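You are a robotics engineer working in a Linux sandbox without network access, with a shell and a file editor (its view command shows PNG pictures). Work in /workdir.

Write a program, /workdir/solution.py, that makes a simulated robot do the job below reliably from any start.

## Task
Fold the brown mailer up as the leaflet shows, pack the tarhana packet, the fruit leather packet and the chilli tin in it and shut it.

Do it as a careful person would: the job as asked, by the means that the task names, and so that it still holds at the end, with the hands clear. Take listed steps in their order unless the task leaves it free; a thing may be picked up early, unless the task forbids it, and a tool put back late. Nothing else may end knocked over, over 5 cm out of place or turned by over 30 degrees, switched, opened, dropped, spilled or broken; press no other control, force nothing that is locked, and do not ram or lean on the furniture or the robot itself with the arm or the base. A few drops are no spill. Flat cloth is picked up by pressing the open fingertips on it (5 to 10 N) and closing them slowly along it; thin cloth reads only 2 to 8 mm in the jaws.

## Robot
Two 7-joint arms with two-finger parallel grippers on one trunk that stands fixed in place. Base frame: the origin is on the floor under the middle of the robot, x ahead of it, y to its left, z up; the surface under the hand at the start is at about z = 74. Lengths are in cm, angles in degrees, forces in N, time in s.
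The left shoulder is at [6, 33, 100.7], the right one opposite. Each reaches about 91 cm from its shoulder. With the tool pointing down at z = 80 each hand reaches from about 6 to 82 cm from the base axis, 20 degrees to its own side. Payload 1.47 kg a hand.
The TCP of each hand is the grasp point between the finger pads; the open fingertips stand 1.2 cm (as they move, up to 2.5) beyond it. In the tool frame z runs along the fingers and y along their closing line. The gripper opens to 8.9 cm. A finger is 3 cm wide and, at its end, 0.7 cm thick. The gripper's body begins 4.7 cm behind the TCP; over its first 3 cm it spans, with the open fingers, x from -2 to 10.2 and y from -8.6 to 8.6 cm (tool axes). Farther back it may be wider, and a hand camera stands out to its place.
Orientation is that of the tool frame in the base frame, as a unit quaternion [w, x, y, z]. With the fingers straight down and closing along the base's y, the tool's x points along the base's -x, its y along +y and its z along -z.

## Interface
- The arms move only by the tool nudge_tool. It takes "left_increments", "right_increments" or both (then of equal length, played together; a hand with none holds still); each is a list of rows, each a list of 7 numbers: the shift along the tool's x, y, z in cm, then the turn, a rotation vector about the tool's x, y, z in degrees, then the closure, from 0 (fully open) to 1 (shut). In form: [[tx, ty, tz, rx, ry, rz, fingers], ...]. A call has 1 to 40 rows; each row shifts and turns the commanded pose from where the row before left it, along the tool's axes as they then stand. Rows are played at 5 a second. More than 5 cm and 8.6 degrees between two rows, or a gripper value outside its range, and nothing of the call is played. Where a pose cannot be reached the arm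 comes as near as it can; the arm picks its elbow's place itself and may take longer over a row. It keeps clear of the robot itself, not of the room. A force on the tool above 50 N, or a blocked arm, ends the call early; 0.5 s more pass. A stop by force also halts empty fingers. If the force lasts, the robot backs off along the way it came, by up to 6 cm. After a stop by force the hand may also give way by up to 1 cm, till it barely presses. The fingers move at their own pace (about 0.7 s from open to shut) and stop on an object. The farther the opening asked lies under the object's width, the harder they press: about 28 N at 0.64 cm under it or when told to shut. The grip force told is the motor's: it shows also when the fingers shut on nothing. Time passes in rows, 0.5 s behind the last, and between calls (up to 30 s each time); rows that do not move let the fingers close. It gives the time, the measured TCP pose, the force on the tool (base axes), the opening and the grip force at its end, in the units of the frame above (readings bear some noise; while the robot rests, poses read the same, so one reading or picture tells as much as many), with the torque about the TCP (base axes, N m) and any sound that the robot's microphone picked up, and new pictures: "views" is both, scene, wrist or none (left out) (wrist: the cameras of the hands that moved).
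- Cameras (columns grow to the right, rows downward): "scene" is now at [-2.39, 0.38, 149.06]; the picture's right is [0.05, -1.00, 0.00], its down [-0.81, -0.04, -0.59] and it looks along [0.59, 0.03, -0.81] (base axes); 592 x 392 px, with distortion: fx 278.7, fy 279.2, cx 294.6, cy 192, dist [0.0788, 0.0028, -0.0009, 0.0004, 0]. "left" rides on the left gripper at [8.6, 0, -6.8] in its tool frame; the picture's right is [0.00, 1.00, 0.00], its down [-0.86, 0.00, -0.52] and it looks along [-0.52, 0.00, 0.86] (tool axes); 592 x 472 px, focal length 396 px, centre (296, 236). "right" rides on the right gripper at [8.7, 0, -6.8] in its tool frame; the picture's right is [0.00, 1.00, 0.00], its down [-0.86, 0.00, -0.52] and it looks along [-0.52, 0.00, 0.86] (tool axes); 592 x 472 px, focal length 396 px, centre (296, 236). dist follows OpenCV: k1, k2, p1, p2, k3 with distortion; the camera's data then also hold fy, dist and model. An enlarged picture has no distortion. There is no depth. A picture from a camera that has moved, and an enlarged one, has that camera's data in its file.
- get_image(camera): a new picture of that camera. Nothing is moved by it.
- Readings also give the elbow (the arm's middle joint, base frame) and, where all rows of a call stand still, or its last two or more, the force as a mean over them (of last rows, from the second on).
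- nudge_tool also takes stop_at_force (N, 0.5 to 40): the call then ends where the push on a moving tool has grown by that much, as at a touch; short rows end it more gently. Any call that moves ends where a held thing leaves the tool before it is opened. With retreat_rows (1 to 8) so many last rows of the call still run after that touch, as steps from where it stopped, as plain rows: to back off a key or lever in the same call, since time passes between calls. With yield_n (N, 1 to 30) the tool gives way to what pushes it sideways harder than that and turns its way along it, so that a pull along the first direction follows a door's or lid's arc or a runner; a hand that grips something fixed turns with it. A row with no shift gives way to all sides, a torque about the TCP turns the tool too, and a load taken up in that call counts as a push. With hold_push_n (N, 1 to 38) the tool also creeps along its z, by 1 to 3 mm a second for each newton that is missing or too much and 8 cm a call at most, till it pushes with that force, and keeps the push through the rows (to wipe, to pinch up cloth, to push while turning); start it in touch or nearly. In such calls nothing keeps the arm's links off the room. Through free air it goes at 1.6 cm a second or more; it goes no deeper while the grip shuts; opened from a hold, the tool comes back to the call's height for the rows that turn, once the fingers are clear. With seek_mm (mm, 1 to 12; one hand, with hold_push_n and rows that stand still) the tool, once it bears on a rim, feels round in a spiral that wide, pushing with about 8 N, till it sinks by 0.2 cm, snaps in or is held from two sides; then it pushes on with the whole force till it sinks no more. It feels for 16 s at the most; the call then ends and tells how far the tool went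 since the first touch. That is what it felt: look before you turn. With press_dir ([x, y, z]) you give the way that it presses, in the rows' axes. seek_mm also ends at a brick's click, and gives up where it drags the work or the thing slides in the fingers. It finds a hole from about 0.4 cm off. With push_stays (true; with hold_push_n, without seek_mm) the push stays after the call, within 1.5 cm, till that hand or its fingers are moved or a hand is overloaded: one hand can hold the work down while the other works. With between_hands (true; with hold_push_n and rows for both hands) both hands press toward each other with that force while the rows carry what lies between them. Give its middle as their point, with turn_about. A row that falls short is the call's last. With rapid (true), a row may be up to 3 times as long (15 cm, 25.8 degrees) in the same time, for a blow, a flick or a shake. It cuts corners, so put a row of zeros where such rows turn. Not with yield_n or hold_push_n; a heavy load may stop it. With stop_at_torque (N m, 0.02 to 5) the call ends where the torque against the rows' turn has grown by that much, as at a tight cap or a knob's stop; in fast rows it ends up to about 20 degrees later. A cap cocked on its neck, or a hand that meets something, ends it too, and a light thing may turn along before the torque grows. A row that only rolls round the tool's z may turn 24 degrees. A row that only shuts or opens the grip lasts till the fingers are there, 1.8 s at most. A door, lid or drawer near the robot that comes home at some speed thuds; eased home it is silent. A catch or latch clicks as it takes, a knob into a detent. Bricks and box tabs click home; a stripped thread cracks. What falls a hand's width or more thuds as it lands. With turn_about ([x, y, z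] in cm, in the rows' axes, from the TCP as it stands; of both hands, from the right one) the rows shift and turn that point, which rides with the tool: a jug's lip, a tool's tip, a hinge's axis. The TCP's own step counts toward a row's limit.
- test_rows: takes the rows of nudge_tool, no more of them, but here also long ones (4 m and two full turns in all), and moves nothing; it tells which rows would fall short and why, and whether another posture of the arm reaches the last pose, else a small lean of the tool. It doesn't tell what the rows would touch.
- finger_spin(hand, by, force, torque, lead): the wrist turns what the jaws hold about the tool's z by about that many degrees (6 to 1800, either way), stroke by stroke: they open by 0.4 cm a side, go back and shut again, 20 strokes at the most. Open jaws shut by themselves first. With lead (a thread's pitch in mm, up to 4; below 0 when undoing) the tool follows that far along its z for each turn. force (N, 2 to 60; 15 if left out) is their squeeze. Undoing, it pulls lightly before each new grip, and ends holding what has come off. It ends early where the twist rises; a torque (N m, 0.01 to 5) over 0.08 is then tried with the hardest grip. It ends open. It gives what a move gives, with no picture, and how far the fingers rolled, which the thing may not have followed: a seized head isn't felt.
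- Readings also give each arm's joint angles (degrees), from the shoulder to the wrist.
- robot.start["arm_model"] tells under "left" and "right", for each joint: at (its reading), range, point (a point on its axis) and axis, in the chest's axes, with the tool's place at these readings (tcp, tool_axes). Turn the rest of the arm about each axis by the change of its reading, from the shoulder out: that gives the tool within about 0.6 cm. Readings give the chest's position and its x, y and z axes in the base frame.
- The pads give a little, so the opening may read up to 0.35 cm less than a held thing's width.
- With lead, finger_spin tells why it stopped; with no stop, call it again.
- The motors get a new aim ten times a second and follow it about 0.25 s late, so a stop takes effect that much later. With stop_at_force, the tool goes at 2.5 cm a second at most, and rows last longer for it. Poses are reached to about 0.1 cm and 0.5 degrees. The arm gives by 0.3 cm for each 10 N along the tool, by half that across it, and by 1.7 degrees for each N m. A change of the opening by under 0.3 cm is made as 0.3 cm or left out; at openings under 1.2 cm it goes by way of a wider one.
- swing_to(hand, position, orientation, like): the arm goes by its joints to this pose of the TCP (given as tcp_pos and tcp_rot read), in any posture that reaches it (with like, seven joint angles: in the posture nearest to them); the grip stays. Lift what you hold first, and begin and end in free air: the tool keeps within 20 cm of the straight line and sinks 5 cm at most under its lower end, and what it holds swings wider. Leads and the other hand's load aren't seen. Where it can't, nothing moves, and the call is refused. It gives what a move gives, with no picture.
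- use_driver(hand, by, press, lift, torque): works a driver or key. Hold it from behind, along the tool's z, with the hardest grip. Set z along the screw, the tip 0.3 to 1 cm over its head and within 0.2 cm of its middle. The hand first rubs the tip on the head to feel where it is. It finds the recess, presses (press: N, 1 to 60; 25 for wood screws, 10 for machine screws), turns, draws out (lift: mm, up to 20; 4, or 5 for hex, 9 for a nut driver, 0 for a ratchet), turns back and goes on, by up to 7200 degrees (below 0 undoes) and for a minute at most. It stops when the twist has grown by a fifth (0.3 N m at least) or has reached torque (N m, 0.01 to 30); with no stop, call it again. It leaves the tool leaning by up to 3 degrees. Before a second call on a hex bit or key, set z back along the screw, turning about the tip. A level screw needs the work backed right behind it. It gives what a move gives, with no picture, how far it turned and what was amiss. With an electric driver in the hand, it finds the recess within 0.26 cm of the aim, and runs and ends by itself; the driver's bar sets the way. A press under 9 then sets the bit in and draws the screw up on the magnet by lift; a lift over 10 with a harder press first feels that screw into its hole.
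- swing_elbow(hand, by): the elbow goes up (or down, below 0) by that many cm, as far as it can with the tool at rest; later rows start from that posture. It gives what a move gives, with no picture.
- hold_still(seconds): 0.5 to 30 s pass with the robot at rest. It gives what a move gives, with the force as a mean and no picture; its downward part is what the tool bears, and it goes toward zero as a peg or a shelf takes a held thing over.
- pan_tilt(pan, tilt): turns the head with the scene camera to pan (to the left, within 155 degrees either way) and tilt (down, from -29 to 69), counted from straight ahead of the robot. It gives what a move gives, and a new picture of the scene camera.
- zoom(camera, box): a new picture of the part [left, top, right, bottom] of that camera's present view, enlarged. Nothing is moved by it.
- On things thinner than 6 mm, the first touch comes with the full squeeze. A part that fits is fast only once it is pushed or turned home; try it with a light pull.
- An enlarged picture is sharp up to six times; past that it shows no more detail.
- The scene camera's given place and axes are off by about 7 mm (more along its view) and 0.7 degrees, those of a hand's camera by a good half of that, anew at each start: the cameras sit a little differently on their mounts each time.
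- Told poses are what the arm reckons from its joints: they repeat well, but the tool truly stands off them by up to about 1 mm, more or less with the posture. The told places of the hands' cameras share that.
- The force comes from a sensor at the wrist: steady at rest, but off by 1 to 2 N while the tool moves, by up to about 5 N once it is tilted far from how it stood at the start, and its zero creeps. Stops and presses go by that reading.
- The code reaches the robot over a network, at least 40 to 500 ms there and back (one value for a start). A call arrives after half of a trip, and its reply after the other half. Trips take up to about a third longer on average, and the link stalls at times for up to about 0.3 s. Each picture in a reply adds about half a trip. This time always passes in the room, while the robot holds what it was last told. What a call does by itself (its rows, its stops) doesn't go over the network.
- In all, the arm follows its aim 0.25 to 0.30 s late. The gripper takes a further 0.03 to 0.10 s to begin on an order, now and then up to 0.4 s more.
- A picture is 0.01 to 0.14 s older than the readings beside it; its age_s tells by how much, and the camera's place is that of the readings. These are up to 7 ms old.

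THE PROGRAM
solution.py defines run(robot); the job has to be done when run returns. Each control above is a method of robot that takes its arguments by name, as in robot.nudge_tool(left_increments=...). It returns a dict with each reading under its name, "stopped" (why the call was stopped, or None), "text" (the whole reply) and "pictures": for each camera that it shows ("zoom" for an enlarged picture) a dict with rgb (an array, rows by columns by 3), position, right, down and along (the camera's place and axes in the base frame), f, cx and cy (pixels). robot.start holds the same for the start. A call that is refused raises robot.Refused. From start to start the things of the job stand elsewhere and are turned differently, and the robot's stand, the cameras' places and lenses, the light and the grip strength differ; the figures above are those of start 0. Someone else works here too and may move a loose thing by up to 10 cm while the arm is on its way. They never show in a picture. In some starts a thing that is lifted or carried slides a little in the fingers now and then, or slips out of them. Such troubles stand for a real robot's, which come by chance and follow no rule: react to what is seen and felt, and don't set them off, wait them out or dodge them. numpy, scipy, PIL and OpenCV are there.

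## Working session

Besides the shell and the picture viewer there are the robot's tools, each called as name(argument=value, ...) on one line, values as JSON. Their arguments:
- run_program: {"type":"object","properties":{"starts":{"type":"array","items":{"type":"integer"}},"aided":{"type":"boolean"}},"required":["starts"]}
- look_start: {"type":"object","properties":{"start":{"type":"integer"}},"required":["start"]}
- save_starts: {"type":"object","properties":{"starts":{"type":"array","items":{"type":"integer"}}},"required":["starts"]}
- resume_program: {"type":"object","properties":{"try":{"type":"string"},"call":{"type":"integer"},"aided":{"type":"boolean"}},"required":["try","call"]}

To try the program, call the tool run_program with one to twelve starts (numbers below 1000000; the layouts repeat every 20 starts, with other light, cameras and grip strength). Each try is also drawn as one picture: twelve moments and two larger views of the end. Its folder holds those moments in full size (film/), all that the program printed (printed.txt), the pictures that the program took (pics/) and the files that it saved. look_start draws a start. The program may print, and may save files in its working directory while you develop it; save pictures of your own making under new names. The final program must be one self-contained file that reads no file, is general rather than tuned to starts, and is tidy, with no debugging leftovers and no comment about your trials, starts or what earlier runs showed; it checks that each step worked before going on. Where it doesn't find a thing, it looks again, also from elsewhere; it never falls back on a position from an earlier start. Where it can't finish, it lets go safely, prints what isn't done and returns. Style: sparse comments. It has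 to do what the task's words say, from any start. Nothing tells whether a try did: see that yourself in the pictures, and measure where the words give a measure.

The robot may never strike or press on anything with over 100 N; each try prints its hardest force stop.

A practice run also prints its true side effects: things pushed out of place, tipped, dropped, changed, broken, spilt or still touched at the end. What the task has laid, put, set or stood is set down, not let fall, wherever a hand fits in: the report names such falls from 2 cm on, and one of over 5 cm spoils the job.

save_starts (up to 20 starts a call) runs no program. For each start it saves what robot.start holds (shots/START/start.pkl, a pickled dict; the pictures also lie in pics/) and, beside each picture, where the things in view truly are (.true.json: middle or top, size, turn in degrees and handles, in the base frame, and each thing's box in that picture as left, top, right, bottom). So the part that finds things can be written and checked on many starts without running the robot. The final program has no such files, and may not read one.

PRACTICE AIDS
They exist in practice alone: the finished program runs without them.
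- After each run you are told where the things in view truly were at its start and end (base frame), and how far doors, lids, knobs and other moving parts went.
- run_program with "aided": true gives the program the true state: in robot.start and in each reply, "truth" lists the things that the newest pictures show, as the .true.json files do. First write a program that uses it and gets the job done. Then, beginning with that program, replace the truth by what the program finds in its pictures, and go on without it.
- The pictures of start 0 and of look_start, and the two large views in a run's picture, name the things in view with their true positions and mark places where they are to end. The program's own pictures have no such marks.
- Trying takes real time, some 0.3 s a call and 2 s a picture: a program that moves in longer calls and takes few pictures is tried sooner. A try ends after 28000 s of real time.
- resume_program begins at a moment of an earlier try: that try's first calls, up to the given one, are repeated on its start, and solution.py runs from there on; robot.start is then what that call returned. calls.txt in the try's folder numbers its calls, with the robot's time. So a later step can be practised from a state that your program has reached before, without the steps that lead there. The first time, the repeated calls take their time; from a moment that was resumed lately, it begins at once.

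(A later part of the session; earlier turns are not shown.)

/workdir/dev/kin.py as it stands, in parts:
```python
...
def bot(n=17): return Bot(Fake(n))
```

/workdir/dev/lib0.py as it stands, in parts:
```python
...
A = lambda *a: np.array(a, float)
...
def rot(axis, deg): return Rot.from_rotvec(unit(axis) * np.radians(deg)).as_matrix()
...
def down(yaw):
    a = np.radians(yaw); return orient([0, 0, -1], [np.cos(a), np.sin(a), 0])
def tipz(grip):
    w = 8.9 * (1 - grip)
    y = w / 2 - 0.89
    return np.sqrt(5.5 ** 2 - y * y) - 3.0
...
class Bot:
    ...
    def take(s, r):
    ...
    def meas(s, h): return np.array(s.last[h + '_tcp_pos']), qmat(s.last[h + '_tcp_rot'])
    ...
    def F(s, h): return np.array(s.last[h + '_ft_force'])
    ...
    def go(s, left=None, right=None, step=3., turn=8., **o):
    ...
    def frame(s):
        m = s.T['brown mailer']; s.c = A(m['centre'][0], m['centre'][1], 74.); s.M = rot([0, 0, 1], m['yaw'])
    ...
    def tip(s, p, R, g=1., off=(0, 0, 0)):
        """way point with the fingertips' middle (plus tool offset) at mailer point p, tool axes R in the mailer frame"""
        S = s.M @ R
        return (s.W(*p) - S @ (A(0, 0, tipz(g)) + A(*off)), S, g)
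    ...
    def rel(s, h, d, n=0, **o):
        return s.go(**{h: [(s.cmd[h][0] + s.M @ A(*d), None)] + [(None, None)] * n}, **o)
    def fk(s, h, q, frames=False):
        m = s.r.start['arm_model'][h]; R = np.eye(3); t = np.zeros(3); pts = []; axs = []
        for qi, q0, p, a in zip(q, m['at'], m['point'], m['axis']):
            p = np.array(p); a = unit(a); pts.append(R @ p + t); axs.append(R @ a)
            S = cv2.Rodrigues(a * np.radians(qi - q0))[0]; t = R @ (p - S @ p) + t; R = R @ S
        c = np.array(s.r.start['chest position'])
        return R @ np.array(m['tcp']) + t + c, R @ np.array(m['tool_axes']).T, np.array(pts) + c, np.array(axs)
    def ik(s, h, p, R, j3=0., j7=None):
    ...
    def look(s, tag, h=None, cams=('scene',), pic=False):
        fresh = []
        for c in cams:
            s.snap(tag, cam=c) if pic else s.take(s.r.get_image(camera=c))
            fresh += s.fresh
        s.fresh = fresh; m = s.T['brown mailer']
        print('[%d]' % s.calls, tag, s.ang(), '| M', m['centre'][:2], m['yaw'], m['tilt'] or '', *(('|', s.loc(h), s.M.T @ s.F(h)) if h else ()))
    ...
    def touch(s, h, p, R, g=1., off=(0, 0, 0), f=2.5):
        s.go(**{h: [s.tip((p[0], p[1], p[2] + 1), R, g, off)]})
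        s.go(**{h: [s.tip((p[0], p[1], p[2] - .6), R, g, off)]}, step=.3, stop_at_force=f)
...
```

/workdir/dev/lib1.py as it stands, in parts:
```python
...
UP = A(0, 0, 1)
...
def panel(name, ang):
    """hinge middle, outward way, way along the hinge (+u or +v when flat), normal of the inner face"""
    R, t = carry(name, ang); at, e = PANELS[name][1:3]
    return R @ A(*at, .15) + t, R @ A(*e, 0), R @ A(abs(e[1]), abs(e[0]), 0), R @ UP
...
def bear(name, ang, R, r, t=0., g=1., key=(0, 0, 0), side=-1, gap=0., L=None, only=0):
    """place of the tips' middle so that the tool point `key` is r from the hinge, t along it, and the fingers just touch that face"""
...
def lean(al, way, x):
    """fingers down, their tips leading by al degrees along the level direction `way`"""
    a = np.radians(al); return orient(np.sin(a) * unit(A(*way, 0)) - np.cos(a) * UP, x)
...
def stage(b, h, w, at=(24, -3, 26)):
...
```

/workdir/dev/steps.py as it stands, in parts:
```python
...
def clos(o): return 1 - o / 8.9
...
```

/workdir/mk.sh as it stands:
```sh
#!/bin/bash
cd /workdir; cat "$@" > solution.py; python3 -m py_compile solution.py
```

run_program(starts=[37,57,77], aided=true)

```text
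start 37: the program ran to its end; ended at 181 s after 70 calls; force stops 0; side effects: none; picture: runs/036_start37/film.png
truly, at the start (base frame, cm): brown mailer middle [48.2, -0.2, 74.1], turned -83.0 degrees; tarhana packet middle [72.9, 29.4, 75.4], turned 54.0 degrees; brown mailer inside top [48.6, -0.2, 74.3], turned -83.0 degrees; fruit leather packet middle [57.0, 27.2, 75.0], turned -46.0 degrees; chilli tin middle [43.9, -41.4, 75.5], turned -164.0 degrees; brown mailer left inner wall middle [45.9, 17.9, 74.1], turned to 0.0 degrees (shut 90.0, open 0.0); brown mailer left wall top middle [46.3, 14.9, 74.1], turned to 0.0 degrees (shut 90.0, open 0.0); brown mailer left outer wall middle [46.7, 11.8, 74.1], turned to 0.0 degrees (shut 90.0, open 0.0); brown mailer left front ear middle [38.0, 10.3, 74.1], turned to -0.0 degrees (shut 90.0, open 0.0); brown mailer left back ear middle [55.5, 12.5, 74.1], turned to 0.0 degrees (shut 90.0, open 0.0); brown mailer right front ear middle [41.0, -12.9, 74.1], turned to -0.0 degrees (shut 90.0, open 0.0); brown mailer front wall middle [39.4, -1.3, 74.1], turned to 0.0 degrees (shut 90.0, open 0.0); brown mailer right outer wall middle [49.7, -12.2, 74.1], turned to 0.0 degrees (shut 90.0, open 0.0); brown mailer right wall top middle [50.1, -15.3, 74.1], turned to 0.0 degrees (shut 90.0, open 0.0); brown mailer right inner wall middle [50.5, -18.3, 74.1], turned to 0.0 degrees (shut 90.0, open 0.0); brown mailer back wall middle [57.1, 0.9, 74.1], turned to -0.0 degrees (shut 90.0, open 0.0)
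truly, at the end (base frame, cm): brown mailer middle [44.4, -0.3, 74.2], turned -88.0 degrees; tarhana packet middle [72.9, 29.4, 75.4], turned 54.0 degrees; brown mailer inside top [44.8, -0.2, 74.3], turned -88.0 degrees; fruit leather packet middle [57.0, 27.2, 75.0], turned -46.0 degrees; chilli tin middle [43.9, -41.4, 75.5], turned -164.0 degrees; brown mailer left lid wing middle [48.9, 10.2, 85.7], turned to 0.1 degrees (shut 90.0, open 0.0); brown mailer left inner wall middle [43.6, 17.9, 74.2], turned to 0.0 degrees (shut 90.0, open 0.0); brown mailer left wall top middle [43.7, 14.9, 74.2], turned to 0.7 degrees (shut 90.0, open 0.0); brown mailer left front ear middle [37.2, 11.2, 76.7], turned to -1.0 degrees (shut 90.0, open 0.0); brown mailer left outer wall middle [43.9, 11.8, 74.2], turned to -0.0 degrees (shut 90.0, open 0.0); brown mailer left back ear middle [51.3, 11.3, 76.9], turned to -33.8 degrees (shut 90.0, open 0.0); brown mailer lid middle [49.3, -0.1, 85.6], turned to 1.5 degrees (shut 90.0, open 0.0); brown mailer right lid wing middle [49.7, -10.3, 85.7], turned to 0.6 degrees (shut 90.0, open 0.0); brown mailer tuck flap middle [48.3, -0.1, 93.9], turned to 0.8 degrees (shut 90.0, open 0.0); brown mailer back wall middle [50.3, 0.0, 76.9], turned to 95.2 degrees (shut 90.0, open 0.0); brown mailer front wall middle [37.7, -0.5, 76.8], turned to 78.8 degrees (shut 90.0, open 0.0)
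truly, parts that move: brown mailer left inner wall turns from 90 (shut) to 0 (open) degrees: 0 at the start, 0 to 0 on the way, 0 at the end; brown mailer left wall top turns from 90 (shut) to 0 (open) degrees: 0 at the start, 0 to 0.7 on the way, 0.7 at the end; brown mailer left outer wall turns from 90 (shut) to 0 (open) degrees: 0 at the start, -0.1 to 1.8 on the way, -0 at the end; brown mailer left front ear turns from 90 (shut) to 0 (open) degrees: -0 at the start, -6.9 to -0 on the way, -1 at the end; brown mailer left back ear turns from 90 (shut) to 0 (open) degrees: 0 at the start, -65.4 to 0.1 on the way, -33.8 at the end; brown mailer right front ear turns from 90 (shut) to 0 (open) degrees: -0 at the start, -6.9 to -0 on the way, -1 at the end; brown mailer front wall turns from 90 (shut) to 0 (open) degrees: 0 at the start, 0 to 137.9 on the way, 78.8 at the end; brown mailer right outer wall turns from 90 (shut) to 0 (open) degrees: 0 at the start, 0 to 0.8 on the way, 0.7 at the end
[1] start  | M [48.2, -0.2] -83.0 
[9] pulled  | M [39.6, -0.4] -90.0 
[22] front held F=138 lfe=-7 rfe=-7 | M [39.9, -0.5] -89.0  | [ 3.29 -4.16  2.17] [ 2.1 -3.   6.8]
[25] front free F=82 | M [39.8, -0.4] -89.0 
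[47] back up F=82 B=42? | M [44.0, -0.3] -89.0 
[55] behind F=82 B=42 | M [44.1, -0.4] -89.0  | [ 1.63 26.   12.12] [ 0.1 -0.1  0.2]
[57] 125 F=82 B=120 lid=8 | M [44.1, -0.4] -89.0  | [ 1.51 -3.96 16.86] [0.51 0.59 0.8 ]
[60] direct F=82 B=139 lbe=-6 rbe=-6 | M [44.5, -0.4] -88.0  | [1.45 4.45 3.65] [-0.25  2.6   6.8 ]
[64] top164 F=79 B=158 lbe=-65 rbe=-65 | M [44.5, -0.4] -88.0  | [1.47 3.48 2.16] [ 1.52  1.27 10.3 ]
[67] free F=79 B=95 lbe=-34 rbe=-65? | M [44.5, -0.4] -88.0 
[70] back free F=79 B=95 lbe=-34 rbe=-65? | M [44.4, -0.3] -88.0

start 57: the program ran to its end; ended at 168 s after 70 calls; force stops 0; side effects: none; picture: runs/036_start57/film.png
truly, at the start (base frame, cm): brown mailer middle [48.2, -0.2, 74.1], turned -83.0 degrees; tarhana packet middle [72.9, 29.4, 75.4], turned 54.0 degrees; brown mailer inside top [48.6, -0.2, 74.3], turned -83.0 degrees; fruit leather packet middle [57.0, 27.2, 75.0], turned -46.0 degrees; chilli tin middle [43.9, -41.4, 75.5], turned -164.0 degrees; brown mailer left inner wall middle [45.9, 17.9, 74.1], turned to 0.0 degrees (shut 90.0, open 0.0); brown mailer left wall top middle [46.3, 14.9, 74.1], turned to 0.0 degrees (shut 90.0, open 0.0); brown mailer left outer wall middle [46.7, 11.8, 74.1], turned to 0.0 degrees (shut 90.0, open 0.0); brown mailer left front ear middle [38.0, 10.3, 74.1], turned to -0.0 degrees (shut 90.0, open 0.0); brown mailer left back ear middle [55.5, 12.5, 74.1], turned to 0.0 degrees (shut 90.0, open 0.0); brown mailer right front ear middle [41.0, -12.9, 74.1], turned to -0.0 degrees (shut 90.0, open 0.0); brown mailer right wall top middle [50.1, -15.3, 74.1], turned to 0.0 degrees (shut 90.0, open 0.0); brown mailer right outer wall middle [49.7, -12.2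, 74.1], turned to 0.0 degrees (shut 90.0, open 0.0); brown mailer right inner wall middle [50.5, -18.3, 74.1], turned to 0.0 degrees (shut 90.0, open 0.0); brown mailer front wall middle [39.4, -1.3, 74.1], turned to 0.0 degrees (shut 90.0, open 0.0); brown mailer right back ear middle [58.4, -10.7, 74.1], turned to 0.0 degrees (shut 90.0, open 0.0)
truly, at the end (base frame, cm): brown mailer middle [44.6, -0.5, 74.2], turned -88.0 degrees; tarhana packet middle [72.9, 29.4, 75.4], turned 54.0 degrees; brown mailer inside top [45.0, -0.5, 74.3], turned -88.0 degrees; fruit leather packet middle [57.0, 27.2, 75.0], turned -46.0 degrees; chilli tin middle [43.9, -41.4, 75.5], turned -164.0 degrees; brown mailer left lid wing middle [49.1, 9.8, 85.7], turned to 0.2 degrees (shut 90.0, open 0.0); brown mailer left inner wall middle [44.1, 17.7, 74.2], turned to 0.1 degrees (shut 90.0, open 0.0); brown mailer left wall top middle [44.1, 14.6, 74.2], turned to 0.7 degrees (shut 90.0, open 0.0); brown mailer left front ear middle [37.5, 11.0, 76.7], turned to -0.9 degrees (shut 90.0, open 0.0); brown mailer left outer wall middle [44.2, 11.6, 74.2], turned to -0.0 degrees (shut 90.0, open 0.0); brown mailer left back ear middle [51.7, 10.9, 76.9], turned to -35.6 degrees (shut 90.0, open 0.0); brown mailer right lid wing middle [49.7, -10.6, 85.7], turned to 0.4 degrees (shut 90.0, open 0.0); brown mailer lid middle [49.4, -0.4, 85.6], turned to 1.6 degrees (shut 90.0, open 0.0); brown mailer tuck flap middle [48.3, -0.4, 93.9], turned to 0.8 degrees (shut 90.0, open 0.0); brown mailer back wall middle [50.4, -0.4, 76.9], turned to 95.7 degrees (shut 90.0, open 0.0); brown mailer front wall middle [37.9, -0.7, 76.8], turned to 78.9 degrees (shut 90.0, open 0.0)
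truly, parts that move: brown mailer left inner wall turns from 90 (shut) to 0 (open) degrees: 0 at the start, 0 to 0.1 on the way, 0.1 at the end; brown mailer left wall top turns from 90 (shut) to 0 (open) degrees: 0 at the start, 0 to 0.7 on the way, 0.7 at the end; brown mailer left outer wall turns from 90 (shut) to 0 (open) degrees: 0 at the start, -0.1 to 2 on the way, -0 at the end; brown mailer left front ear turns from 90 (shut) to 0 (open) degrees: -0 at the start, -10.9 to -0 on the way, -0.9 at the end; brown mailer left back ear turns from 90 (shut) to 0 (open) degrees: 0 at the start, -68.9 to 0.2 on the way, -35.6 at the end; brown mailer right front ear turns from 90 (shut) to 0 (open) degrees: -0 at the start, -10.9 to -0 on the way, -0.9 at the end; brown mailer right wall top turns from 90 (shut) to 0 (open) degrees: 0 at the start, 0 to 0 on the way, -0 at the end; brown mailer right outer wall turns from 90 (shut) to 0 (open) degrees: 0 at the start, 0 to 0.1 on the way, 0 at the end
[1] start  | M [48.2, -0.2] -83.0 
[9] pulled  | M [39.7, -0.5] -90.0 
[22] front held F=140 lfe=-11 rfe=-11 | M [39.8, -0.6] -90.0  | [ 3.52 -4.13  2.06] [ 2.6 -5.1  6.1]
[25] front free F=83 | M [39.8, -0.5] -90.0 
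[47] back up F=83 B=41? | M [44.1, -0.6] -90.0 
[55] behind F=83 B=41 | M [44.1, -0.6] -90.0  | [ 1.07 25.88 11.89] [ 0.3 -0.3 -0.3]
[57] 125 F=83 B=120 lid=8 | M [44.1, -0.6] -90.0  | [ 0.99 -4.08 16.78] [-0.1  0.7  0.1]
[60] direct F=83 B=139 lbe=-6 rbe=-6 | M [44.6, -0.6] -88.0  | [1.01 4.5  3.64] [0.9 2.8 7.1]
[64] top164 F=79 B=159 lid=-4 lbe=-69 rbe=-69 | M [44.6, -0.6] -88.0  | [1.04 3.47 2.06] [ 1.7  2.  10.5]
[67] free F=79 B=96 lbe=-36 rbe=-69? | M [44.6, -0.6] -89.0 
[70] back free F=79 B=96 lbe=-36 rbe=-69? | M [44.6, -0.5] -88.0

start 77: the program ran to its end; ended at 184 s after 70 calls; force stops 0; side effects: none; picture: runs/036_start77/film.png
truly, at the start (base frame, cm): brown mailer middle [48.2, -0.2, 74.1], turned -83.0 degrees; tarhana packet middle [72.9, 29.4, 75.4], turned 54.0 degrees; brown mailer inside top [48.6, -0.2, 74.3], turned -83.0 degrees; fruit leather packet middle [57.0, 27.2, 75.0], turned -46.0 degrees; chilli tin middle [43.9, -41.4, 75.5], turned -164.0 degrees; brown mailer right inner wall middle [50.5, -18.3, 74.1], turned to 0.0 degrees (shut 90.0, open 0.0); brown mailer right wall top middle [50.1, -15.3, 74.1], turned to 0.0 degrees (shut 90.0, open 0.0); brown mailer right outer wall middle [49.7, -12.2, 74.1], turned to 0.0 degrees (shut 90.0, open 0.0); brown mailer right back ear middle [58.4, -10.7, 74.1], turned to 0.0 degrees (shut 90.0, open 0.0); brown mailer left inner wall middle [45.9, 17.9, 74.1], turned to 0.0 degrees (shut 90.0, open 0.0); brown mailer right front ear middle [41.0, -12.9, 74.1], turned to -0.0 degrees (shut 90.0, open 0.0); brown mailer left wall top middle [46.3, 14.9, 74.1], turned to 0.0 degrees (shut 90.0, open 0.0); brown mailer left outer wall middle [46.7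, 11.8, 74.1], turned to 0.0 degrees (shut 90.0, open 0.0); brown mailer right lid wing middle [67.2, -8.1, 74.1], turned to 0.0 degrees (shut 90.0, open 0.0); brown mailer left back ear middle [55.5, 12.5, 74.1], turned to 0.0 degrees (shut 90.0, open 0.0); brown mailer left front ear middle [38.0, 10.3, 74.1], turned to -0.0 degrees (shut 90.0, open 0.0)
truly, at the end (base frame, cm): brown mailer middle [44.2, -0.3, 74.2], turned -89.0 degrees; tarhana packet middle [72.9, 29.4, 75.4], turned 54.0 degrees; brown mailer inside top [44.6, -0.3, 74.3], turned -89.0 degrees; fruit leather packet middle [57.0, 27.2, 75.0], turned -46.0 degrees; chilli tin middle [43.9, -41.4, 75.5], turned -164.0 degrees; brown mailer left lid wing middle [49.2, 10.0, 85.8], turned to 0.2 degrees (shut 90.0, open 0.0); brown mailer left inner wall middle [43.8, 17.9, 74.2], turned to 0.1 degrees (shut 90.0, open 0.0); brown mailer left wall top middle [43.9, 14.9, 74.2], turned to 0.7 degrees (shut 90.0, open 0.0); brown mailer left front ear middle [37.4, 11.3, 76.7], turned to -1.0 degrees (shut 90.0, open 0.0); brown mailer left outer wall middle [44.0, 11.8, 74.2], turned to -0.1 degrees (shut 90.0, open 0.0); brown mailer left back ear middle [51.3, 11.2, 76.9], turned to -29.9 degrees (shut 90.0, open 0.0); brown mailer lid middle [49.5, -0.2, 85.6], turned to 1.5 degrees (shut 90.0, open 0.0); brown mailer right lid wing middle [49.7, -10.4, 85.8], turned to 0.9 degrees (shut 90.0, open 0.0); brown mailer tuck flap middle [48.7, -0.2, 93.9], turned to 0.9 degrees (shut 90.0, open 0.0); brown mailer back wall middle [50.2, -0.2, 76.9], turned to 93.7 degrees (shut 90.0, open 0.0); brown mailer front wall middle [37.7, -0.4, 76.8], turned to 81.1 degrees (shut 90.0, open 0.0)
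truly, parts that move: brown mailer right inner wall turns from 90 (shut) to 0 (open) degrees: 0 at the start, 0 to 0 on the way, 0 at the end; brown mailer right wall top turns from 90 (shut) to 0 (open) degrees: 0 at the start, 0 to 0 on the way, -0 at the end; brown mailer right outer wall turns from 90 (shut) to 0 (open) degrees: 0 at the start, 0 to 0.8 on the way, 0 at the end; brown mailer right back ear turns from 90 (shut) to 0 (open) degrees: 0 at the start, -59.4 to 0 on the way, -59.4 at the end; brown mailer left inner wall turns from 90 (shut) to 0 (open) degrees: 0 at the start, 0 to 0.1 on the way, 0.1 at the end; brown mailer right front ear turns from 90 (shut) to 0 (open) degrees: -0 at the start, -8.5 to -0 on the way, -1 at the end; brown mailer left wall top turns from 90 (shut) to 0 (open) degrees: 0 at the start, 0 to 0.7 on the way, 0.7 at the end; brown mailer left outer wall turns from 90 (shut) to 0 (open) degrees: 0 at the start, -0.1 to 1.9 on the way, -0.1 at the end
[1] start  | M [48.2, -0.2] -83.0 
[9] pulled  | M [39.7, -0.4] -90.0 
[22] front held F=139 lfe=-8 rfe=-8 | M [39.9, -0.5] -90.0  | [ 3.44 -4.11  2.14] [ 1.1 -3.4  6.5]
[25] front free F=82 | M [39.7, -0.3] -89.0 
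[47] back up F=82 B=41? | M [44.0, -0.3] -89.0 
[55] behind F=82 B=41 | M [44.0, -0.3] -89.0  | [ 1.48 25.79 12.16] [0.3  0.09 0.1 ]
[57] 125 F=82 B=119 lid=8 | M [44.0, -0.3] -89.0  | [ 1.57 -4.11 16.98] [0.01 0.7  0.1 ]
[60] direct F=82 B=138 lbe=-5 rbe=-5 | M [44.3, -0.3] -89.0  | [1.56 4.34 3.67] [0.85 2.59 5.9 ]
[64] top164 F=82 B=157 lbe=-59 rbe=-59 | M [44.3, -0.3] -89.0  | [1.52 3.45 2.26] [ 2.03  1.46 10.5 ]
[67] free F=81 B=94 lbe=-30 rbe=-59? | M [44.3, -0.4] -89.0 
[70] back free F=81 B=94 lbe=-30 rbe=-59? | M [44.2, -0.3] -89.0
```

```bash
cd /workdir && python - <<'E'
import json,glob,numpy as np
f=glob.glob('/workdir/shots/17/pics/*scene*.true.json')[0]
d=json.load(open(f)); print(d.keys())
k=[k for k in d if isinstance(d[k],list)][0]
for t in d[k]:
    if 'inside' in t['name'] or 'packet' in t['name'] or 'tin' in t['name'] or t['name'] in('brown mailer',): print(t)
for n in range(20):
    T={}
    for f in glob.glob('/workdir/shots/%d/pics/*.true.json'%n):
        for t in json.load(open(f))[k]: T[t['name']]=t
    s=''
    for nm in ('brown mailer','tarhana packet','fruit leather packet','chilli tin'):
        t=T.get(nm); s+=' | %5.1f %5.1f %4.0f'%(*t['centre'][:2],t['yaw']) if t else ' | -'
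    print('%2d'%n,s)
E
```

```text
dict_keys(['time_s', 'things'])
{'name': 'brown mailer', 'centre': [48.2, -0.2, 74.1], 'size': [18.6, 12.3, 0.3], 'yaw': -83.0, 'tilt': 0, 'foot_top_z': [74.0, 74.3], 'box': [254, 199, 322, 243]}
{'name': 'tarhana packet', 'centre': [72.9, 29.4, 75.4], 'size': [9.5, 5.2, 2.8], 'yaw': 54.0, 'tilt': 0, 'foot_top_z': [74.0, 76.8], 'box': [184, 149, 214, 174]}
{'name': 'brown mailer inside', 'top': [48.6, -0.2, 74.3], 'size': [14.2, 9.6], 'yaw': -83.0}
{'name': 'fruit leather packet', 'centre': [57.0, 27.2, 75.0], 'size': [9.5, 4.0, 2.0], 'yaw': -46.0, 'tilt': 0, 'foot_top_z': [74.0, 76.0], 'box': [180, 185, 214, 213]}
{'name': 'chilli tin', 'centre': [43.9, -41.4, 75.5], 'size': [5.2, 5.2, 3.0], 'yaw': -164.0, 'tilt': 0, 'foot_top_z': [74.0, 77.0], 'box': [420, 215, 443, 235]}
 0  |  53.0   5.2 -136 |  58.4  33.3 -119 |  46.6  35.0   70 |  54.5 -32.4   66
 1  |  55.8   4.8  165 |  40.4  22.8  -77 |  73.9  23.1   92 |  51.3 -44.1  -65
 2  |  56.3  -5.8  -62 |  49.9  18.6 -145 |  61.9  20.9 -110 |  56.2 -39.5  143
 3  |  43.7  10.5  -91 |  72.2  21.3  -19 |  65.0  40.7   21 |  40.7 -18.9  109
 4  |  57.4   4.9  171 |  51.7  36.6  -52 |  80.2  19.6   71 |  67.1 -29.4 -154
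 5  |  55.4  12.1  161 |  66.3  29.1 -170 |  52.9  33.0  127 |  55.4 -36.2 -146
 6  |  49.6   2.1 -106 |  49.9  43.1    4 |  59.8  35.4 -165 |  54.5 -29.2  -11
 7  |  65.5   9.0   30 |  45.3  45.0   83 |  74.9  36.5   79 |  52.6 -13.7 -124
 8  |  55.0   6.4  138 |  50.7  37.3  120 |  67.9  26.2  -11 |  52.3 -30.0 -174
 9  |  46.3  -6.0  -75 |  51.0  23.7   28 |  73.5  17.0  143 |  64.3 -34.0   50
10  |  69.1  -6.6  120 |  48.2  31.5  -71 |  70.7  34.9  178 |  60.0 -33.3   -8
11  |  66.7   9.8   65 |  62.8  37.6 -151 |  83.5  41.2  130 |  77.0 -17.3  127
12  |  56.4 -12.8 -153 |  69.7  14.5 -177 |  52.9  24.4  -66 |  49.7 -45.9 -147
13  |  43.0   0.0  -96 |  67.3  30.7  168 |  69.2  19.2  148 |  49.0 -33.4 -129
14  |  60.4   1.2  161 |  55.1  24.9  122 |  68.7  33.1  -47 |  59.9 -37.8   49
15  |  70.0   8.2  113 |  70.6  31.7  161 |  52.2  22.5   52 |  61.2 -33.6 -119
16  |  63.0 -11.8   59 |  51.4  18.2   99 |  68.6  22.6  139 |  64.0 -38.2  -82
17  |  48.2  -0.2  -83 |  72.9  29.4   54 |  57.0  27.2  -46 |  43.9 -41.4 -164
18  |  51.5 -13.1 -105 |  62.7  30.6  -21 |  68.8   8.5   23 |  64.9 -38.6  152
19  |  53.3   0.2   34 |  59.9  32.0 -116 |  77.6  25.7  -45 |  56.9 -26.4  -65
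```

```bash
cd /workdir && cat > dev/pack.py <<'E'
def spin_to(b,h,p,R,turn):
    """way points to p, R that roll about the tool's z by about `turn` degrees"""
    p0,R0=b.cmd[h]; a=np.degrees(np.arctan2(R0[:,1]@R[:,0],R0[:,0]@R[:,0])); a+=360*np.round((turn-a)/360)
    rv=Rot.from_matrix((R0@rot(UP,a)).T@R).as_rotvec()
    return [(p0+(p-p0)*f,R0@rot(UP,a*f)@Rot.from_rotvec(rv*f).as_matrix()) for f in np.linspace(0,1,7)[1:]]
def goto(b,h,p,R,g=None,**o):
    q=b.ik(h,p,R); j=b.last[h+'_joint angles']
    W=spin_to(b,h,p,R,(q[6]-j[6])*b.sg)
    if g is not None: W[0]=(*W[0],g)
    r=b.go(**{h:W},step=4.5,turn=8.4,**o); print('  goto',q,r[h+'_joint angles'],b.meas(h)[0]-p)
def pack(b,h,name,width,tipw,u,push,zt):
    b.sg=1
    t=b.T[name]; c=A(*t['centre'][:2],74); Rp=b.M@lean(0,(0,1),[0,-1,0]); 
    g=clos(width+2.4); gg=clos(width-.25)
    def J(y):
        q=b.ik(h,c+A(0,0,5),down(y)); return 999 if q is None else abs(q[6]+75)
    y=min((t['yaw'],t['yaw']+180) if 'packet' in name else (180,150,210),key=J); R=down(y)
    z=tipw+tipz(gg)
    p=b.cmd[h][0]; b.go(**{h:[(A(p[0],p[1],max(p[2],90)),None)]})
    goto(b,h,c+A(0,0,12),R,g)
    b.go(**{h:[(c+A(0,0,z),R)]}); r=b.go(**{h:[(None,None,clos(width+.4))]*2+[(None,None,gg)]*4}); print('  grip',r[h+'_opening'],r[h+'_gripper_force'])
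    r=b.go(**{h:[(c+A(0,0,z+8),R)]+[(None,None)]*3}); print('  lifted',r[h+'_opening'],r[h+'_gripper_force'],b.F(h))
    s=SIDE[h]
    goto(b,h,b.W(22*s,-1,z+8),Rp)
    b.go(**{h:[(b.W(u,.1,z+8),Rp),(b.W(u,.1,z+4),Rp)]})
    b.go(**{h:[(b.W(u,.1,z-.3),Rp)]},step=.5,stop_at_force=3); b.look('down',h); print('  ',b.T[name]['centre'],b.T[name]['yaw'],b.T[name]['tilt'],b.last['stopped'])
    go_=clos(width+.4); b.go(**{h:[(None,None,go_)]*3+[(b.W(u,.1,z+5),Rp)]},step=1.5)
    if push:
        d=np.sign(push-u); R0=b.M.T@Rp; zt=zt
        b.go(**{h:[b.tip((u-d*(width/2+1.1),.1,5),R0,1)]+[(None,None)]*3+[b.tip((u-d*(width/2+1.1),.1,zt),R0,1)]})
        b.go(**{h:[b.tip((push-d*(width/2+.45),.1,zt),R0,1)]},step=.6)
        b.go(**{h:[b.tip((push-d*(width/2+1),.1,zt),R0,1),b.tip((push-d*(width/2+1),.1,8),R0,1)]})
    b.go(**{h:[(b.W(u,-1,11),Rp),(b.W(24*s,-1,14),Rp)]},step=4); b.look('placed',pic=True)
    for n in ('tarhana packet','fruit leather packet','chilli tin'):
        t=b.T[n]; print('    ',n,b.M.T@(A(*t['centre'])-b.c),t['yaw'],t['tilt'])
def pack_all(b):
    pack(b,'left','tarhana packet',5.2,1.2,-1.5,-4.95,2.4); pack(b,'left','fruit leather packet',4.0,.8,2.2,5.6,1.6); pack(b,'right','chilli tin',5.2,1.6,.7,0,0)
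E
cat > dev/e9.py <<'E'
def run(robot):
    b = Bot(robot); b.look('start'); b.frame()
    print(b.last['left_joint angles'],b.last['right_joint angles'])
    pack_all(b)
E
./mk.sh dev/lib0.py dev/lib1.py dev/steps.py dev/pack.py dev/e9.py; cat dev/kin.py; python - <<'E'
exec(open('/workdir/dev/kin.py').read())
b=bot(17)
for h in ('left','right'):
    q=A(*b.last[h+'_joint angles']); p,R=b.fk(h,q)[:2]; q[6]+=10; p,S=b.fk(h,q)[:2]; print(h,np.degrees(Rot.from_matrix(R.T@S).as_rotvec()))
E
```

```text
import pickle,sys
exec(open('/workdir/dev/lib0.py').read())
class Fake:
    def __init__(s,n): s.start=pickle.load(open('/workdir/shots/%d/start.pkl'%n,'rb'))
def bot(n=17): return Bot(Fake(n))
left [ -0.   0. -10.]
right [-0. -0. 10.]
```

```bash
cd /workdir && sed -i 's/b.sg=1/b.sg=SIDE[h]/' dev/pack.py && ./mk.sh dev/lib0.py dev/lib1.py dev/steps.py dev/pack.py dev/e9.py
```

```text
(no output)
```

resume_program(try="035_start17", call=248, aided=true)

```text
start 17: the program ran to its end; ended at 535 s after 43 calls; force stops 0; side effects: none; picture: runs/037_start17/film.png
truly, at the start (base frame, cm): brown mailer middle [48.2, -0.2, 74.1], turned -83.0 degrees; tarhana packet middle [72.9, 29.4, 75.4], turned 54.0 degrees; brown mailer inside top [48.6, -0.2, 74.3], turned -83.0 degrees; fruit leather packet middle [57.0, 27.2, 75.0], turned -46.0 degrees; chilli tin middle [43.9, -41.4, 75.5], turned -164.0 degrees; brown mailer right front ear middle [41.0, -12.9, 74.1], turned to -0.0 degrees (shut 90.0, open 0.0); brown mailer right inner wall middle [50.5, -18.3, 74.1], turned to 0.0 degrees (shut 90.0, open 0.0); brown mailer right wall top middle [50.1, -15.3, 74.1], turned to 0.0 degrees (shut 90.0, open 0.0); brown mailer right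 outer wall middle [49.7, -12.2, 74.1], turned to 0.0 degrees (shut 90.0, open 0.0); brown mailer left inner wall middle [45.9, 17.9, 74.1], turned to 0.0 degrees (shut 90.0, open 0.0); brown mailer left wall top middle [46.3, 14.9, 74.1], turned to 0.0 degrees (shut 90.0, open 0.0); brown mailer left outer wall middle [46.7, 11.8, 74.1], turned to 0.0 degrees (shut 90.0, open 0.0); brown mailer left front ear middle [38.0, 10.3, 74.1], turned to -0.0 degrees (shut 90.0, open 0.0); brown mailer front wall middle [39.4, -1.3, 74.1], turned to 0.0 degrees (shut 90.0, open 0.0); brown mailer left back ear middle [55.5, 12.5, 74.1], turned to 0.0 degrees (shut 90.0, open 0.0); brown mailer right back ear middle [58.4, -10.7, 74.1], turned to 0.0 degrees (shut 90.0, open 0.0)
truly, at the end (base frame, cm): brown mailer middle [44.7, 0.2, 74.1], turned -89.0 degrees; tarhana packet middle [44.7, 4.7, 75.7], turned 1.0 degrees; brown mailer inside top [45.1, 0.2, 74.3], turned -89.0 degrees; fruit leather packet middle [44.9, -6.1, 75.3], turned -179.0 degrees; chilli tin middle [44.8, -1.0, 75.8], turned -134.0 degrees; brown mailer left lid wing middle [50.9, 10.5, 85.8], turned to 0.1 degrees (shut 90.0, open 0.0); brown mailer right lid wing middle [51.3, -9.9, 85.8], turned to 0.6 degrees (shut 90.0, open 0.0); brown mailer left wall top middle [44.6, 9.2, 79.7], turned to 88.0 degrees (shut 90.0, open 0.0); brown mailer right wall top middle [44.9, -8.8, 79.6], turned to 91.2 degrees (shut 90.0, open 0.0); brown mailer left outer wall middle [44.6, 9.5, 76.9], turned to 89.5 degrees (shut 90.0, open 0.0); brown mailer left front ear middle [41.1, 9.1, 76.8], turned to 89.5 degrees (shut 90.0, open 0.0); brown mailer left inner wall middle [44.6, 8.8, 77.0], turned to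 91.2 degrees (shut 90.0, open 0.0); brown mailer right outer wall middle [44.9, -9.2, 76.9], turned to 89.5 degrees (shut 90.0, open 0.0); brown mailer left back ear middle [48.0, 9.3, 76.8], turned to 89.5 degrees (shut 90.0, open 0.0); brown mailer right front ear middle [41.5, -8.9, 76.8], turned to 89.5 degrees (shut 90.0, open 0.0); brown mailer right inner wall middle [44.9, -8.5, 76.9], turned to 88.1 degrees (shut 90.0, open 0.0)
truly, parts that move: brown mailer right front ear turns from 90 (shut) to 0 (open) degrees: -0 at the start, -0 to 89.5 on the way, 89.5 at the end; brown mailer right inner wall turns from 90 (shut) to 0 (open) degrees: 0 at the start, 0 to 88.1 on the way, 88.1 at the end; brown mailer right wall top turns from 90 (shut) to 0 (open) degrees: 0 at the start, 0 to 91.2 on the way, 91.2 at the end; brown mailer right outer wall turns from 90 (shut) to 0 (open) degrees: 0 at the start, 0 to 89.5 on the way, 89.5 at the end; brown mailer left inner wall turns from 90 (shut) to 0 (open) degrees: 0 at the start, 0 to 108.6 on the way, 91.2 at the end; brown mailer left wall top turns from 90 (shut) to 0 (open) degrees: 0 at the start, 0 to 98.5 on the way, 88 at the end; brown mailer left outer wall turns from 90 (shut) to 0 (open) degrees: 0 at the start, 0 to 90.5 on the way, 89.5 at the end; brown mailer left front ear turns from 90 (shut) to 0 (open) degrees: -0 at the start, -0 to 90 on the way, 89.5 at the end
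[1] start lfe=90 rfe=90 lbe=90 lo=90 lt=88 li=91 ro=90 rt=91 ri=88 | M [44.7, -0.3] -89.0 
[19.4, -11.3, 0.5, 140.1, 0.3, 51.2, -159.5] [6.1, -24.9, 7.6, 151.7, 27.4, 50.9, 84.7]
  goto [   3.07   46.5     0.     66.72    0.01   66.78 -122.94] [7.7, 46.7, -7.6, 66.6, 6.1, 66.9, -126.1] [0.07 0.07 0.15]
  grip 5.21 4.7
  lifted 5.21 4.6 [ 0.   0.  -0.9]
  goto [  16.86   -5.      0.    142.87    0.     42.13 -162.14] [13.8, -5.2, 3.1, 142.9, 0.2, 42.3, -162.3] [-0.04  0.01  0.06]
[10] down F=89 B=89 lfe=90 rfe=90? lbe=90 rbe=90? lo=90 lt=88 li=91 ro=90 rt=91 ri=88 | M [44.7, -0.3] -89.0  | [-1.54  0.17  1.57] [ 0.11  0.5  -0.6 ]
   [44.8, 1.2, 75.8] 1.0 0 None
[16] placed F=89? B=89? lfe=90 rfe=90 lbe=90 rbe=90? lo=90 lt=88 li=91 ro=90 rt=91 ri=88 | M [44.7, 0.5] -89.0 
     tarhana packet [-5.2   0.09  1.7 ] 1.0 0
     fruit leather packet [-27.28  12.78   1.  ] -46.0 0
     chilli tin [41.08 -1.52  1.5 ] -164.0 0
  goto [  6.47  15.54   0.   115.87   0.    48.58 -39.53] [10.1, 15.4, -3.8, 115.8, 1.2, 48.8, -40.3] [0.05 0.06 0.19]
  grip 3.95 6.2
  lifted 3.95 6.2 [ 0.   0.  -0.6]
  goto [  16.86   -4.67    0.    143.03    0.     41.65 -162.14] [11.5, -5.0, 5.4, 143.1, 0.6, 41.6, -162.6] [0.02 0.02 0.12]
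[25] down F=89 B=89 lfe=90? rfe=90 lbe=90? rbe=90 lo=90 lt=88 li=91 ro=90 rt=91 ri=88 | M [44.7, 0.5] -89.0  | [2.17 0.16 1.24] [0.6  0.19 0.3 ]
   [44.8, -2.5, 75.3] -179.0 0 None
[31] placed F=89? B=89? lfe=90 rfe=90 lbe=90 rbe=90? lo=90 lt=88 li=91 ro=90 rt=91 ri=88 | M [44.7, 0.2] -89.0 
     tarhana packet [-5.    0.09  1.7 ] 1.0 0
     fruit leather packet [5.8 0.1 1.3] -179.0 0
     chilli tin [41.08 -1.52  1.5 ] -164.0 0
  goto [ -12.49   -6.      0.    142.89    0.01   43.11 -162.48] [16.7, -6.7, -29.0, 142.6, -5.1, 43.5, -158.7] [0.06 0.05 0.03]
  grip 5.07 26.9
  lifted 5.07 27.3 [ 0.9 -0.6  0.1]
  goto [  15.68   -4.48    0.    141.51    0.01   42.98 -165.32] [30.5, -4.6, -14.8, 141.4, -1.8, 43.3, -163.8] [-0.01 -0.01  0.02]
[40] down F=89 B=89 lfe=90? rfe=90 lbe=90? rbe=90 lo=90 lt=88 li=91 ro=90 rt=91 ri=88 | M [44.7, 0.2] -89.0  | [0.74 0.04 3.08] [1.2  0.08 1.  ]
   [44.8, -1.0, 76.9] -133.0 0 None
[43] placed F=89? B=89? lfe=90 rfe=90 lbe=90 rbe=90? lo=90 lt=88 li=91 ro=90 rt=91 ri=88 | M [44.7, 0.2] -89.0 
     tarhana packet [-5.    0.09  1.7 ] 1.0 0
     fruit leather packet [5.8 0.1 1.3] -179.0 0
     chilli tin [0.7  0.09 1.8 ] -134.0 0
```

```bash
cd /workdir && python - <<'E'
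s=open('dev/pack.py').read()
s=s.replace("        b.go(**{h:[b.tip((push-d*(width/2+.45),.1,zt),R0,1)]},step=.6)\n","        Rh=lean(55,(-1,0),[0,-1,0]); b.touch('right',(9.0,-1,6.1),Rh,1); b.rel('right',(0,0,-.7),1)\n        b.go(**{h:[b.tip((push-d*(width/2+.45),.1,zt),R0,1)]},step=.6); b.look('pushed','right'); b.rel('right',(0,0,2))\n")
s=s.replace("def pack_all(b):\n","def pack_all(b):\n    stage(b,'right',b.tip((11,-1,9),lean(55,(-1,0),[0,-1,0]),1))\n")
s=s.replace("; pack(b,'right','chilli tin'","\n    stage(b,'right',b.tip((24,-3,20),lean(0,(0,1),[0,-1,0]),1)); pack(b,'right','chilli tin'")
s=s.replace("; print('  goto',q,r[h+'_joint angles'],b.meas(h)[0]-p)","")
open('dev/pack.py','w').write(s)
E
cat > dev/lid.py <<'E'
UPR={'F':90,'B':89}
def pinch_lid(b,h,depth=2.0,al=30):
    s=SIDE[h]; H,e,l,n=panel('tuck',UPR); p=H-depth*e+2.5*s*l; R=lean(al,(-s,0),[s,0,0]); R=rot([1,0,0],-1)@R
    stage(b,h,b.tip(p-R[:,2]*10,R,clos(4)))
    b.go(**{h:[b.tip(p-R[:,2]*.6,R,clos(4))]},step=2); b.go(**{h:[b.tip(p,R,1)]+[(None,None)]*4}); b.look('pinched',h); print('   ',b.last[h+'_opening'])
    return p,R
def let_lid(b,h,p,R):
    b.go(**{h:[b.tip(p-R[:,2]*.4,R,clos(3))]+[(None,None)]*3+[b.tip(p-R[:,2]*10,R,clos(3)),b.tip(p-R[:,2]*10+A(14*SIDE[h],-5,0),R,clos(3))]})
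def wing(b,h,top=156):
    s=SIDE[h]; n=h[0]+'w'; R=lean(60,(-s,0),[0,1,0]); f=-1
    def at(x,**k): return b.tip(bear(n,{**UPR,n:x},R,3.7,.5,1.,(1.3*f*np.clip((90-x)/20,-1,1),0,0),**k),R)
    p0=bear(n,UPR,R,3.7,.5,1.,(1.3*f,0,0),gap=1.)
    stage(b,h,b.tip(p0+A(7*s,0,3),R)); b.go(**{h:[b.tip(p0+A(4*s,0,1),R),b.tip(p0,R)]},step=2.5)
    for a0,a1 in ((0,40),(50,top)):
        b.go(**{h:[at(x) for x in np.r_[np.arange(a0,a1,10),a1]]+[(None,None)]*2},step=1); b.look('%s%d'%(n,a1),h,pic=True)
    b.take(b.r.hold_still(seconds=4))
    b.go(**{h:[at(x) for x in np.arange(top,69,-10)]},step=1.5); b.rel(h,(8*s,0,2)); b.look(n+' free',pic=True)
E
cat > dev/e9.py <<'E'
def run(robot):
    b = Bot(robot); b.look('start'); b.frame()
    pack_all(b); b.frame()
    p,R=pinch_lid(b,'left'); wing(b,'right'); let_lid(b,'left',p,R)
    p,R=pinch_lid(b,'right'); wing(b,'left')
E
./mk.sh dev/lib0.py dev/lib1.py dev/steps.py dev/pack.py dev/lid.py dev/e9.py
```

```text
(no output)
```

resume_program(try="035_start17", call=248, aided=true)

```text
start 17: the program ran to its end; ended at 623 s after 96 calls; force stops 0; side effects: pc box lid is still touched; pc box flap is still touched; picture: runs/038_start17/film.png
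truly, at the start (base frame, cm): brown mailer middle [48.2, -0.2, 74.1], turned -83.0 degrees; tarhana packet middle [72.9, 29.4, 75.4], turned 54.0 degrees; brown mailer inside top [48.6, -0.2, 74.3], turned -83.0 degrees; fruit leather packet middle [57.0, 27.2, 75.0], turned -46.0 degrees; chilli tin middle [43.9, -41.4, 75.5], turned -164.0 degrees; brown mailer right front ear middle [41.0, -12.9, 74.1], turned to -0.0 degrees (shut 90.0, open 0.0); brown mailer right inner wall middle [50.5, -18.3, 74.1], turned to 0.0 degrees (shut 90.0, open 0.0); brown mailer right wall top middle [50.1, -15.3, 74.1], turned to 0.0 degrees (shut 90.0, open 0.0); brown mailer right outer wall middle [49.7, -12.2, 74.1], turned to 0.0 degrees (shut 90.0, open 0.0); brown mailer left inner wall middle [45.9, 17.9, 74.1], turned to 0.0 degrees (shut 90.0, open 0.0); brown mailer left wall top middle [46.3, 14.9, 74.1], turned to 0.0 degrees (shut 90.0, open 0.0); brown mailer left outer wall middle [46.7, 11.8, 74.1], turned to 0.0 degrees (shut 90.0, open 0.0); brown mailer left front ear middle [38.0, 10.3, 74.1], turned to -0.0 degrees (shut 90.0, open 0.0); brown mailer front wall middle [39.4, -1.3, 74.1], turned to 0.0 degrees (shut 90.0, open 0.0); brown mailer left back ear middle [55.5, 12.5, 74.1], turned to 0.0 degrees (shut 90.0, open 0.0); brown mailer right back ear middle [58.4, -10.7, 74.1], turned to 0.0 degrees (shut 90.0, open 0.0)
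truly, at the end (base frame, cm): brown mailer middle [45.1, 0.7, 74.2], turned -89.0 degrees; tarhana packet middle [45.3, 5.7, 75.7], turned 1.0 degrees; brown mailer inside top [45.5, 0.7, 74.3], turned -89.0 degrees; fruit leather packet middle [45.4, -5.6, 75.3], turned -180.0 degrees; chilli tin middle [45.4, -1.0, 75.8], turned -134.0 degrees; brown mailer tuck flap middle [51.4, 0.8, 94.0], turned to 0.9 degrees (shut 90.0, open 0.0); brown mailer lid middle [51.3, 0.8, 85.6], turned to -0.8 degrees (shut 90.0, open 0.0); brown mailer right lid wing middle [49.4, -7.4, 85.8], turned to 91.9 degrees (shut 90.0, open 0.0); brown mailer left lid wing middle [49.1, 9.0, 85.8], turned to 88.2 degrees (shut 90.0, open 0.0); brown mailer left wall top middle [44.9, 9.7, 79.7], turned to 88.0 degrees (shut 90.0, open 0.0); brown mailer right wall top middle [45.2, -8.3, 79.7], turned to 90.2 degrees (shut 90.0, open 0.0); brown mailer back wall middle [51.2, 0.8, 76.9], turned to 90.0 degrees (shut 90.0, open 0.0); brown mailer left outer wall middle [44.9, 10.1, 76.9], turned to 89.5 degrees (shut 90.0, open 0.0); brown mailer left inner wall middle [44.9, 9.3, 77.0], turned to 91.3 degrees (shut 90.0, open 0.0); brown mailer right inner wall middle [45.2, -7.9, 77.0], turned to 89.1 degrees (shut 90.0, open 0.0); brown mailer right outer wall middle [45.2, -8.6, 76.9], turned to 89.5 degrees (shut 90.0, open 0.0)
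truly, parts that move: brown mailer right front ear turns from 90 (shut) to 0 (open) degrees: -0 at the start, -0 to -0 on the way, -0 at the end; brown mailer right inner wall turns from 90 (shut) to 0 (open) degrees: 0 at the start, 0 to 89.1 on the way, 89.1 at the end; brown mailer right wall top turns from 90 (shut) to 0 (open) degrees: 0 at the start, 0 to 91.2 on the way, 90.2 at the end; brown mailer right outer wall turns from 90 (shut) to 0 (open) degrees: 0 at the start, 0 to 90.4 on the way, 89.5 at the end; brown mailer left inner wall turns from 90 (shut) to 0 (open) degrees: 0 at the start, 0 to 91.3 on the way, 91.3 at the end; brown mailer left wall top turns from 90 (shut) to 0 (open) degrees: 0 at the start, 0 to 88 on the way, 88 at the end; brown mailer left outer wall turns from 90 (shut) to 0 (open) degrees: 0 at the start, 0 to 89.5 on the way, 89.5 at the end; brown mailer left front ear turns from 90 (shut) to 0 (open) degrees: -0 at the start, -0 to 89.5 on the way, 89.5 at the end
 li=91? ro=90 rt=91 ri=88 | M [44.7, -0.2] -89.0 
     tarhana packet [-5.3   0.19  1.7 ] 1.0 0
     fruit leather packet [-27.28  12.78   1.  ] -46.0 0
     chilli tin [41.08 -1.52  1.5 ] -164.0 0
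  grip 3.95 6.5
  lifted 3.95 6.6 [ 0.   0.3 -0.3]
[33] down F=89 B=89 lfe=90? lbe=90 lo=90 lt=88 li=91 ro=90 rt=91 ri=88 | M [44.7, -0.2] -89.0  | [2.1  0.08 1.24] [-0.69  0.51  0.  ]
   [44.9, -2.4, 75.5] -179.0 0 None
[40] pushed F=89 B=89 lfe=90? lbe=90 lo=90 lt=88 li=91 ro=90 rt=91 ri=89 | M [44.7, 0.4] -89.0  | [ 9.09 -0.98  5.24] [1.61 0.37 0.5 ]
[44] placed F=89 B=89 lfe=90? lbe=90? lo=90 lt=88 li=91? ro=90 rt=91 ri=89 | M [44.7, 0.3] -89.0 
     tarhana packet [-5.7  0.2  1.7] 1.0 0
     fruit leather packet [5.8 0.2 1.3] -179.0 0
     chilli tin [41.08 -1.52  1.5 ] -164.0 0
stage right [  13.48  -18.63    0.    136.29    0.01   62.34 -167.52] [15.5, -18.8, -1.8, 136.4, -0.7, 62.4, -166.8] [-0.09 -0.    0.01]
  grip 5.07 27.3
  lifted 5.07 26.3 [ 0.8 -1.  -0.2]
[56] down F=89 B=89 lfe=90 lbe=90 lo=90 lt=88 li=91 ro=90 rt=90 ri=89 | M [44.7, 0.4] -89.0  | [0.67 0.07 2.31] [ 2.48 -1.24  5.8 ]
   [44.8, -0.9, 76.2] -133.0 1 None
[59] placed F=89? B=89? lfe=90 lbe=90 lo=90 lt=88 li=91 ro=90 rt=90 ri=89 | M [44.7, 0.4] -89.0 
     tarhana packet [-5.7  0.2  1.7] 1.0 0
     fruit leather packet [5.8 0.2 1.3] -179.0 0
     chilli tin [0.7  0.09 1.8 ] -134.0 0
[65] pinched F=89? B=90 lfe=90? lbe=90 lo=90 lt=88 li=91 ro=90 rt=90 ri=89? | M [44.7, 0.1] -89.0  | [-2.61  6.42 16.1 ] [-2.92 -0.95  8.7 ]
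    0.31
[71] rw40 F=89? B=90 lfe=90? lbe=90 lo=90? lt=88 li=91 ro=90 rt=90 ri=89 rw=36 | M [44.6, 0.1] -90.0  | [11.5   5.69 12.25] [1.95 2.97 1.3 ]
[73] rw156 F=89 B=90 lfe=90? lbe=90 lo=90? lt=88 li=91? ro=90 rt=90 ri=89 rw=157 | M [44.9, 0.0] -89.0  | [ 4.99  3.21 12.16] [ 0.98 -0.92  1.5 ]
[77] rw free F=89? B=90 lfe=90? lbe=90 lo=90? lt=88 li=91 ro=90 rt=90 ri=89 rw=92 | M [44.8, -0.1] -89.0 
[84] pinched F=89 B=90 tuck=3 lfe=90? lbe=90 lo=90? lt=88 li=91? ro=90 rt=90 ri=89 rw=92 | M [44.9, 0.3] -89.0  | [ 2.59  6.71 16.35] [ 3.69 -0.56 14.  ]
    0.36
[90] lw40 F=89? B=90 lfe=90 lbe=90 lo=90 lt=88 li=91 ro=90? rt=90 ri=89? lw=37 rw=92 | M [44.9, 0.5] -88.0  | [-11.45   5.71  12.14] [-1.75  2.93  1.2 ]
[92] lw156 F=89? B=90 lfe=90 lbe=90 lo=90 lt=88 li=91 ro=90? rt=90 ri=89? lw=153 rw=92 | M [45.0, 0.5] -89.0  | [-5.    3.15 12.14] [-1.61 -0.67  1.2 ]
[96] lw free F=89? B=90 lfe=90? lbe=90 lo=90 lt=88 li=91 ro=90? rt=90 ri=89 lw=88 rw=92 | M [45.1, 0.7] -89.0
```

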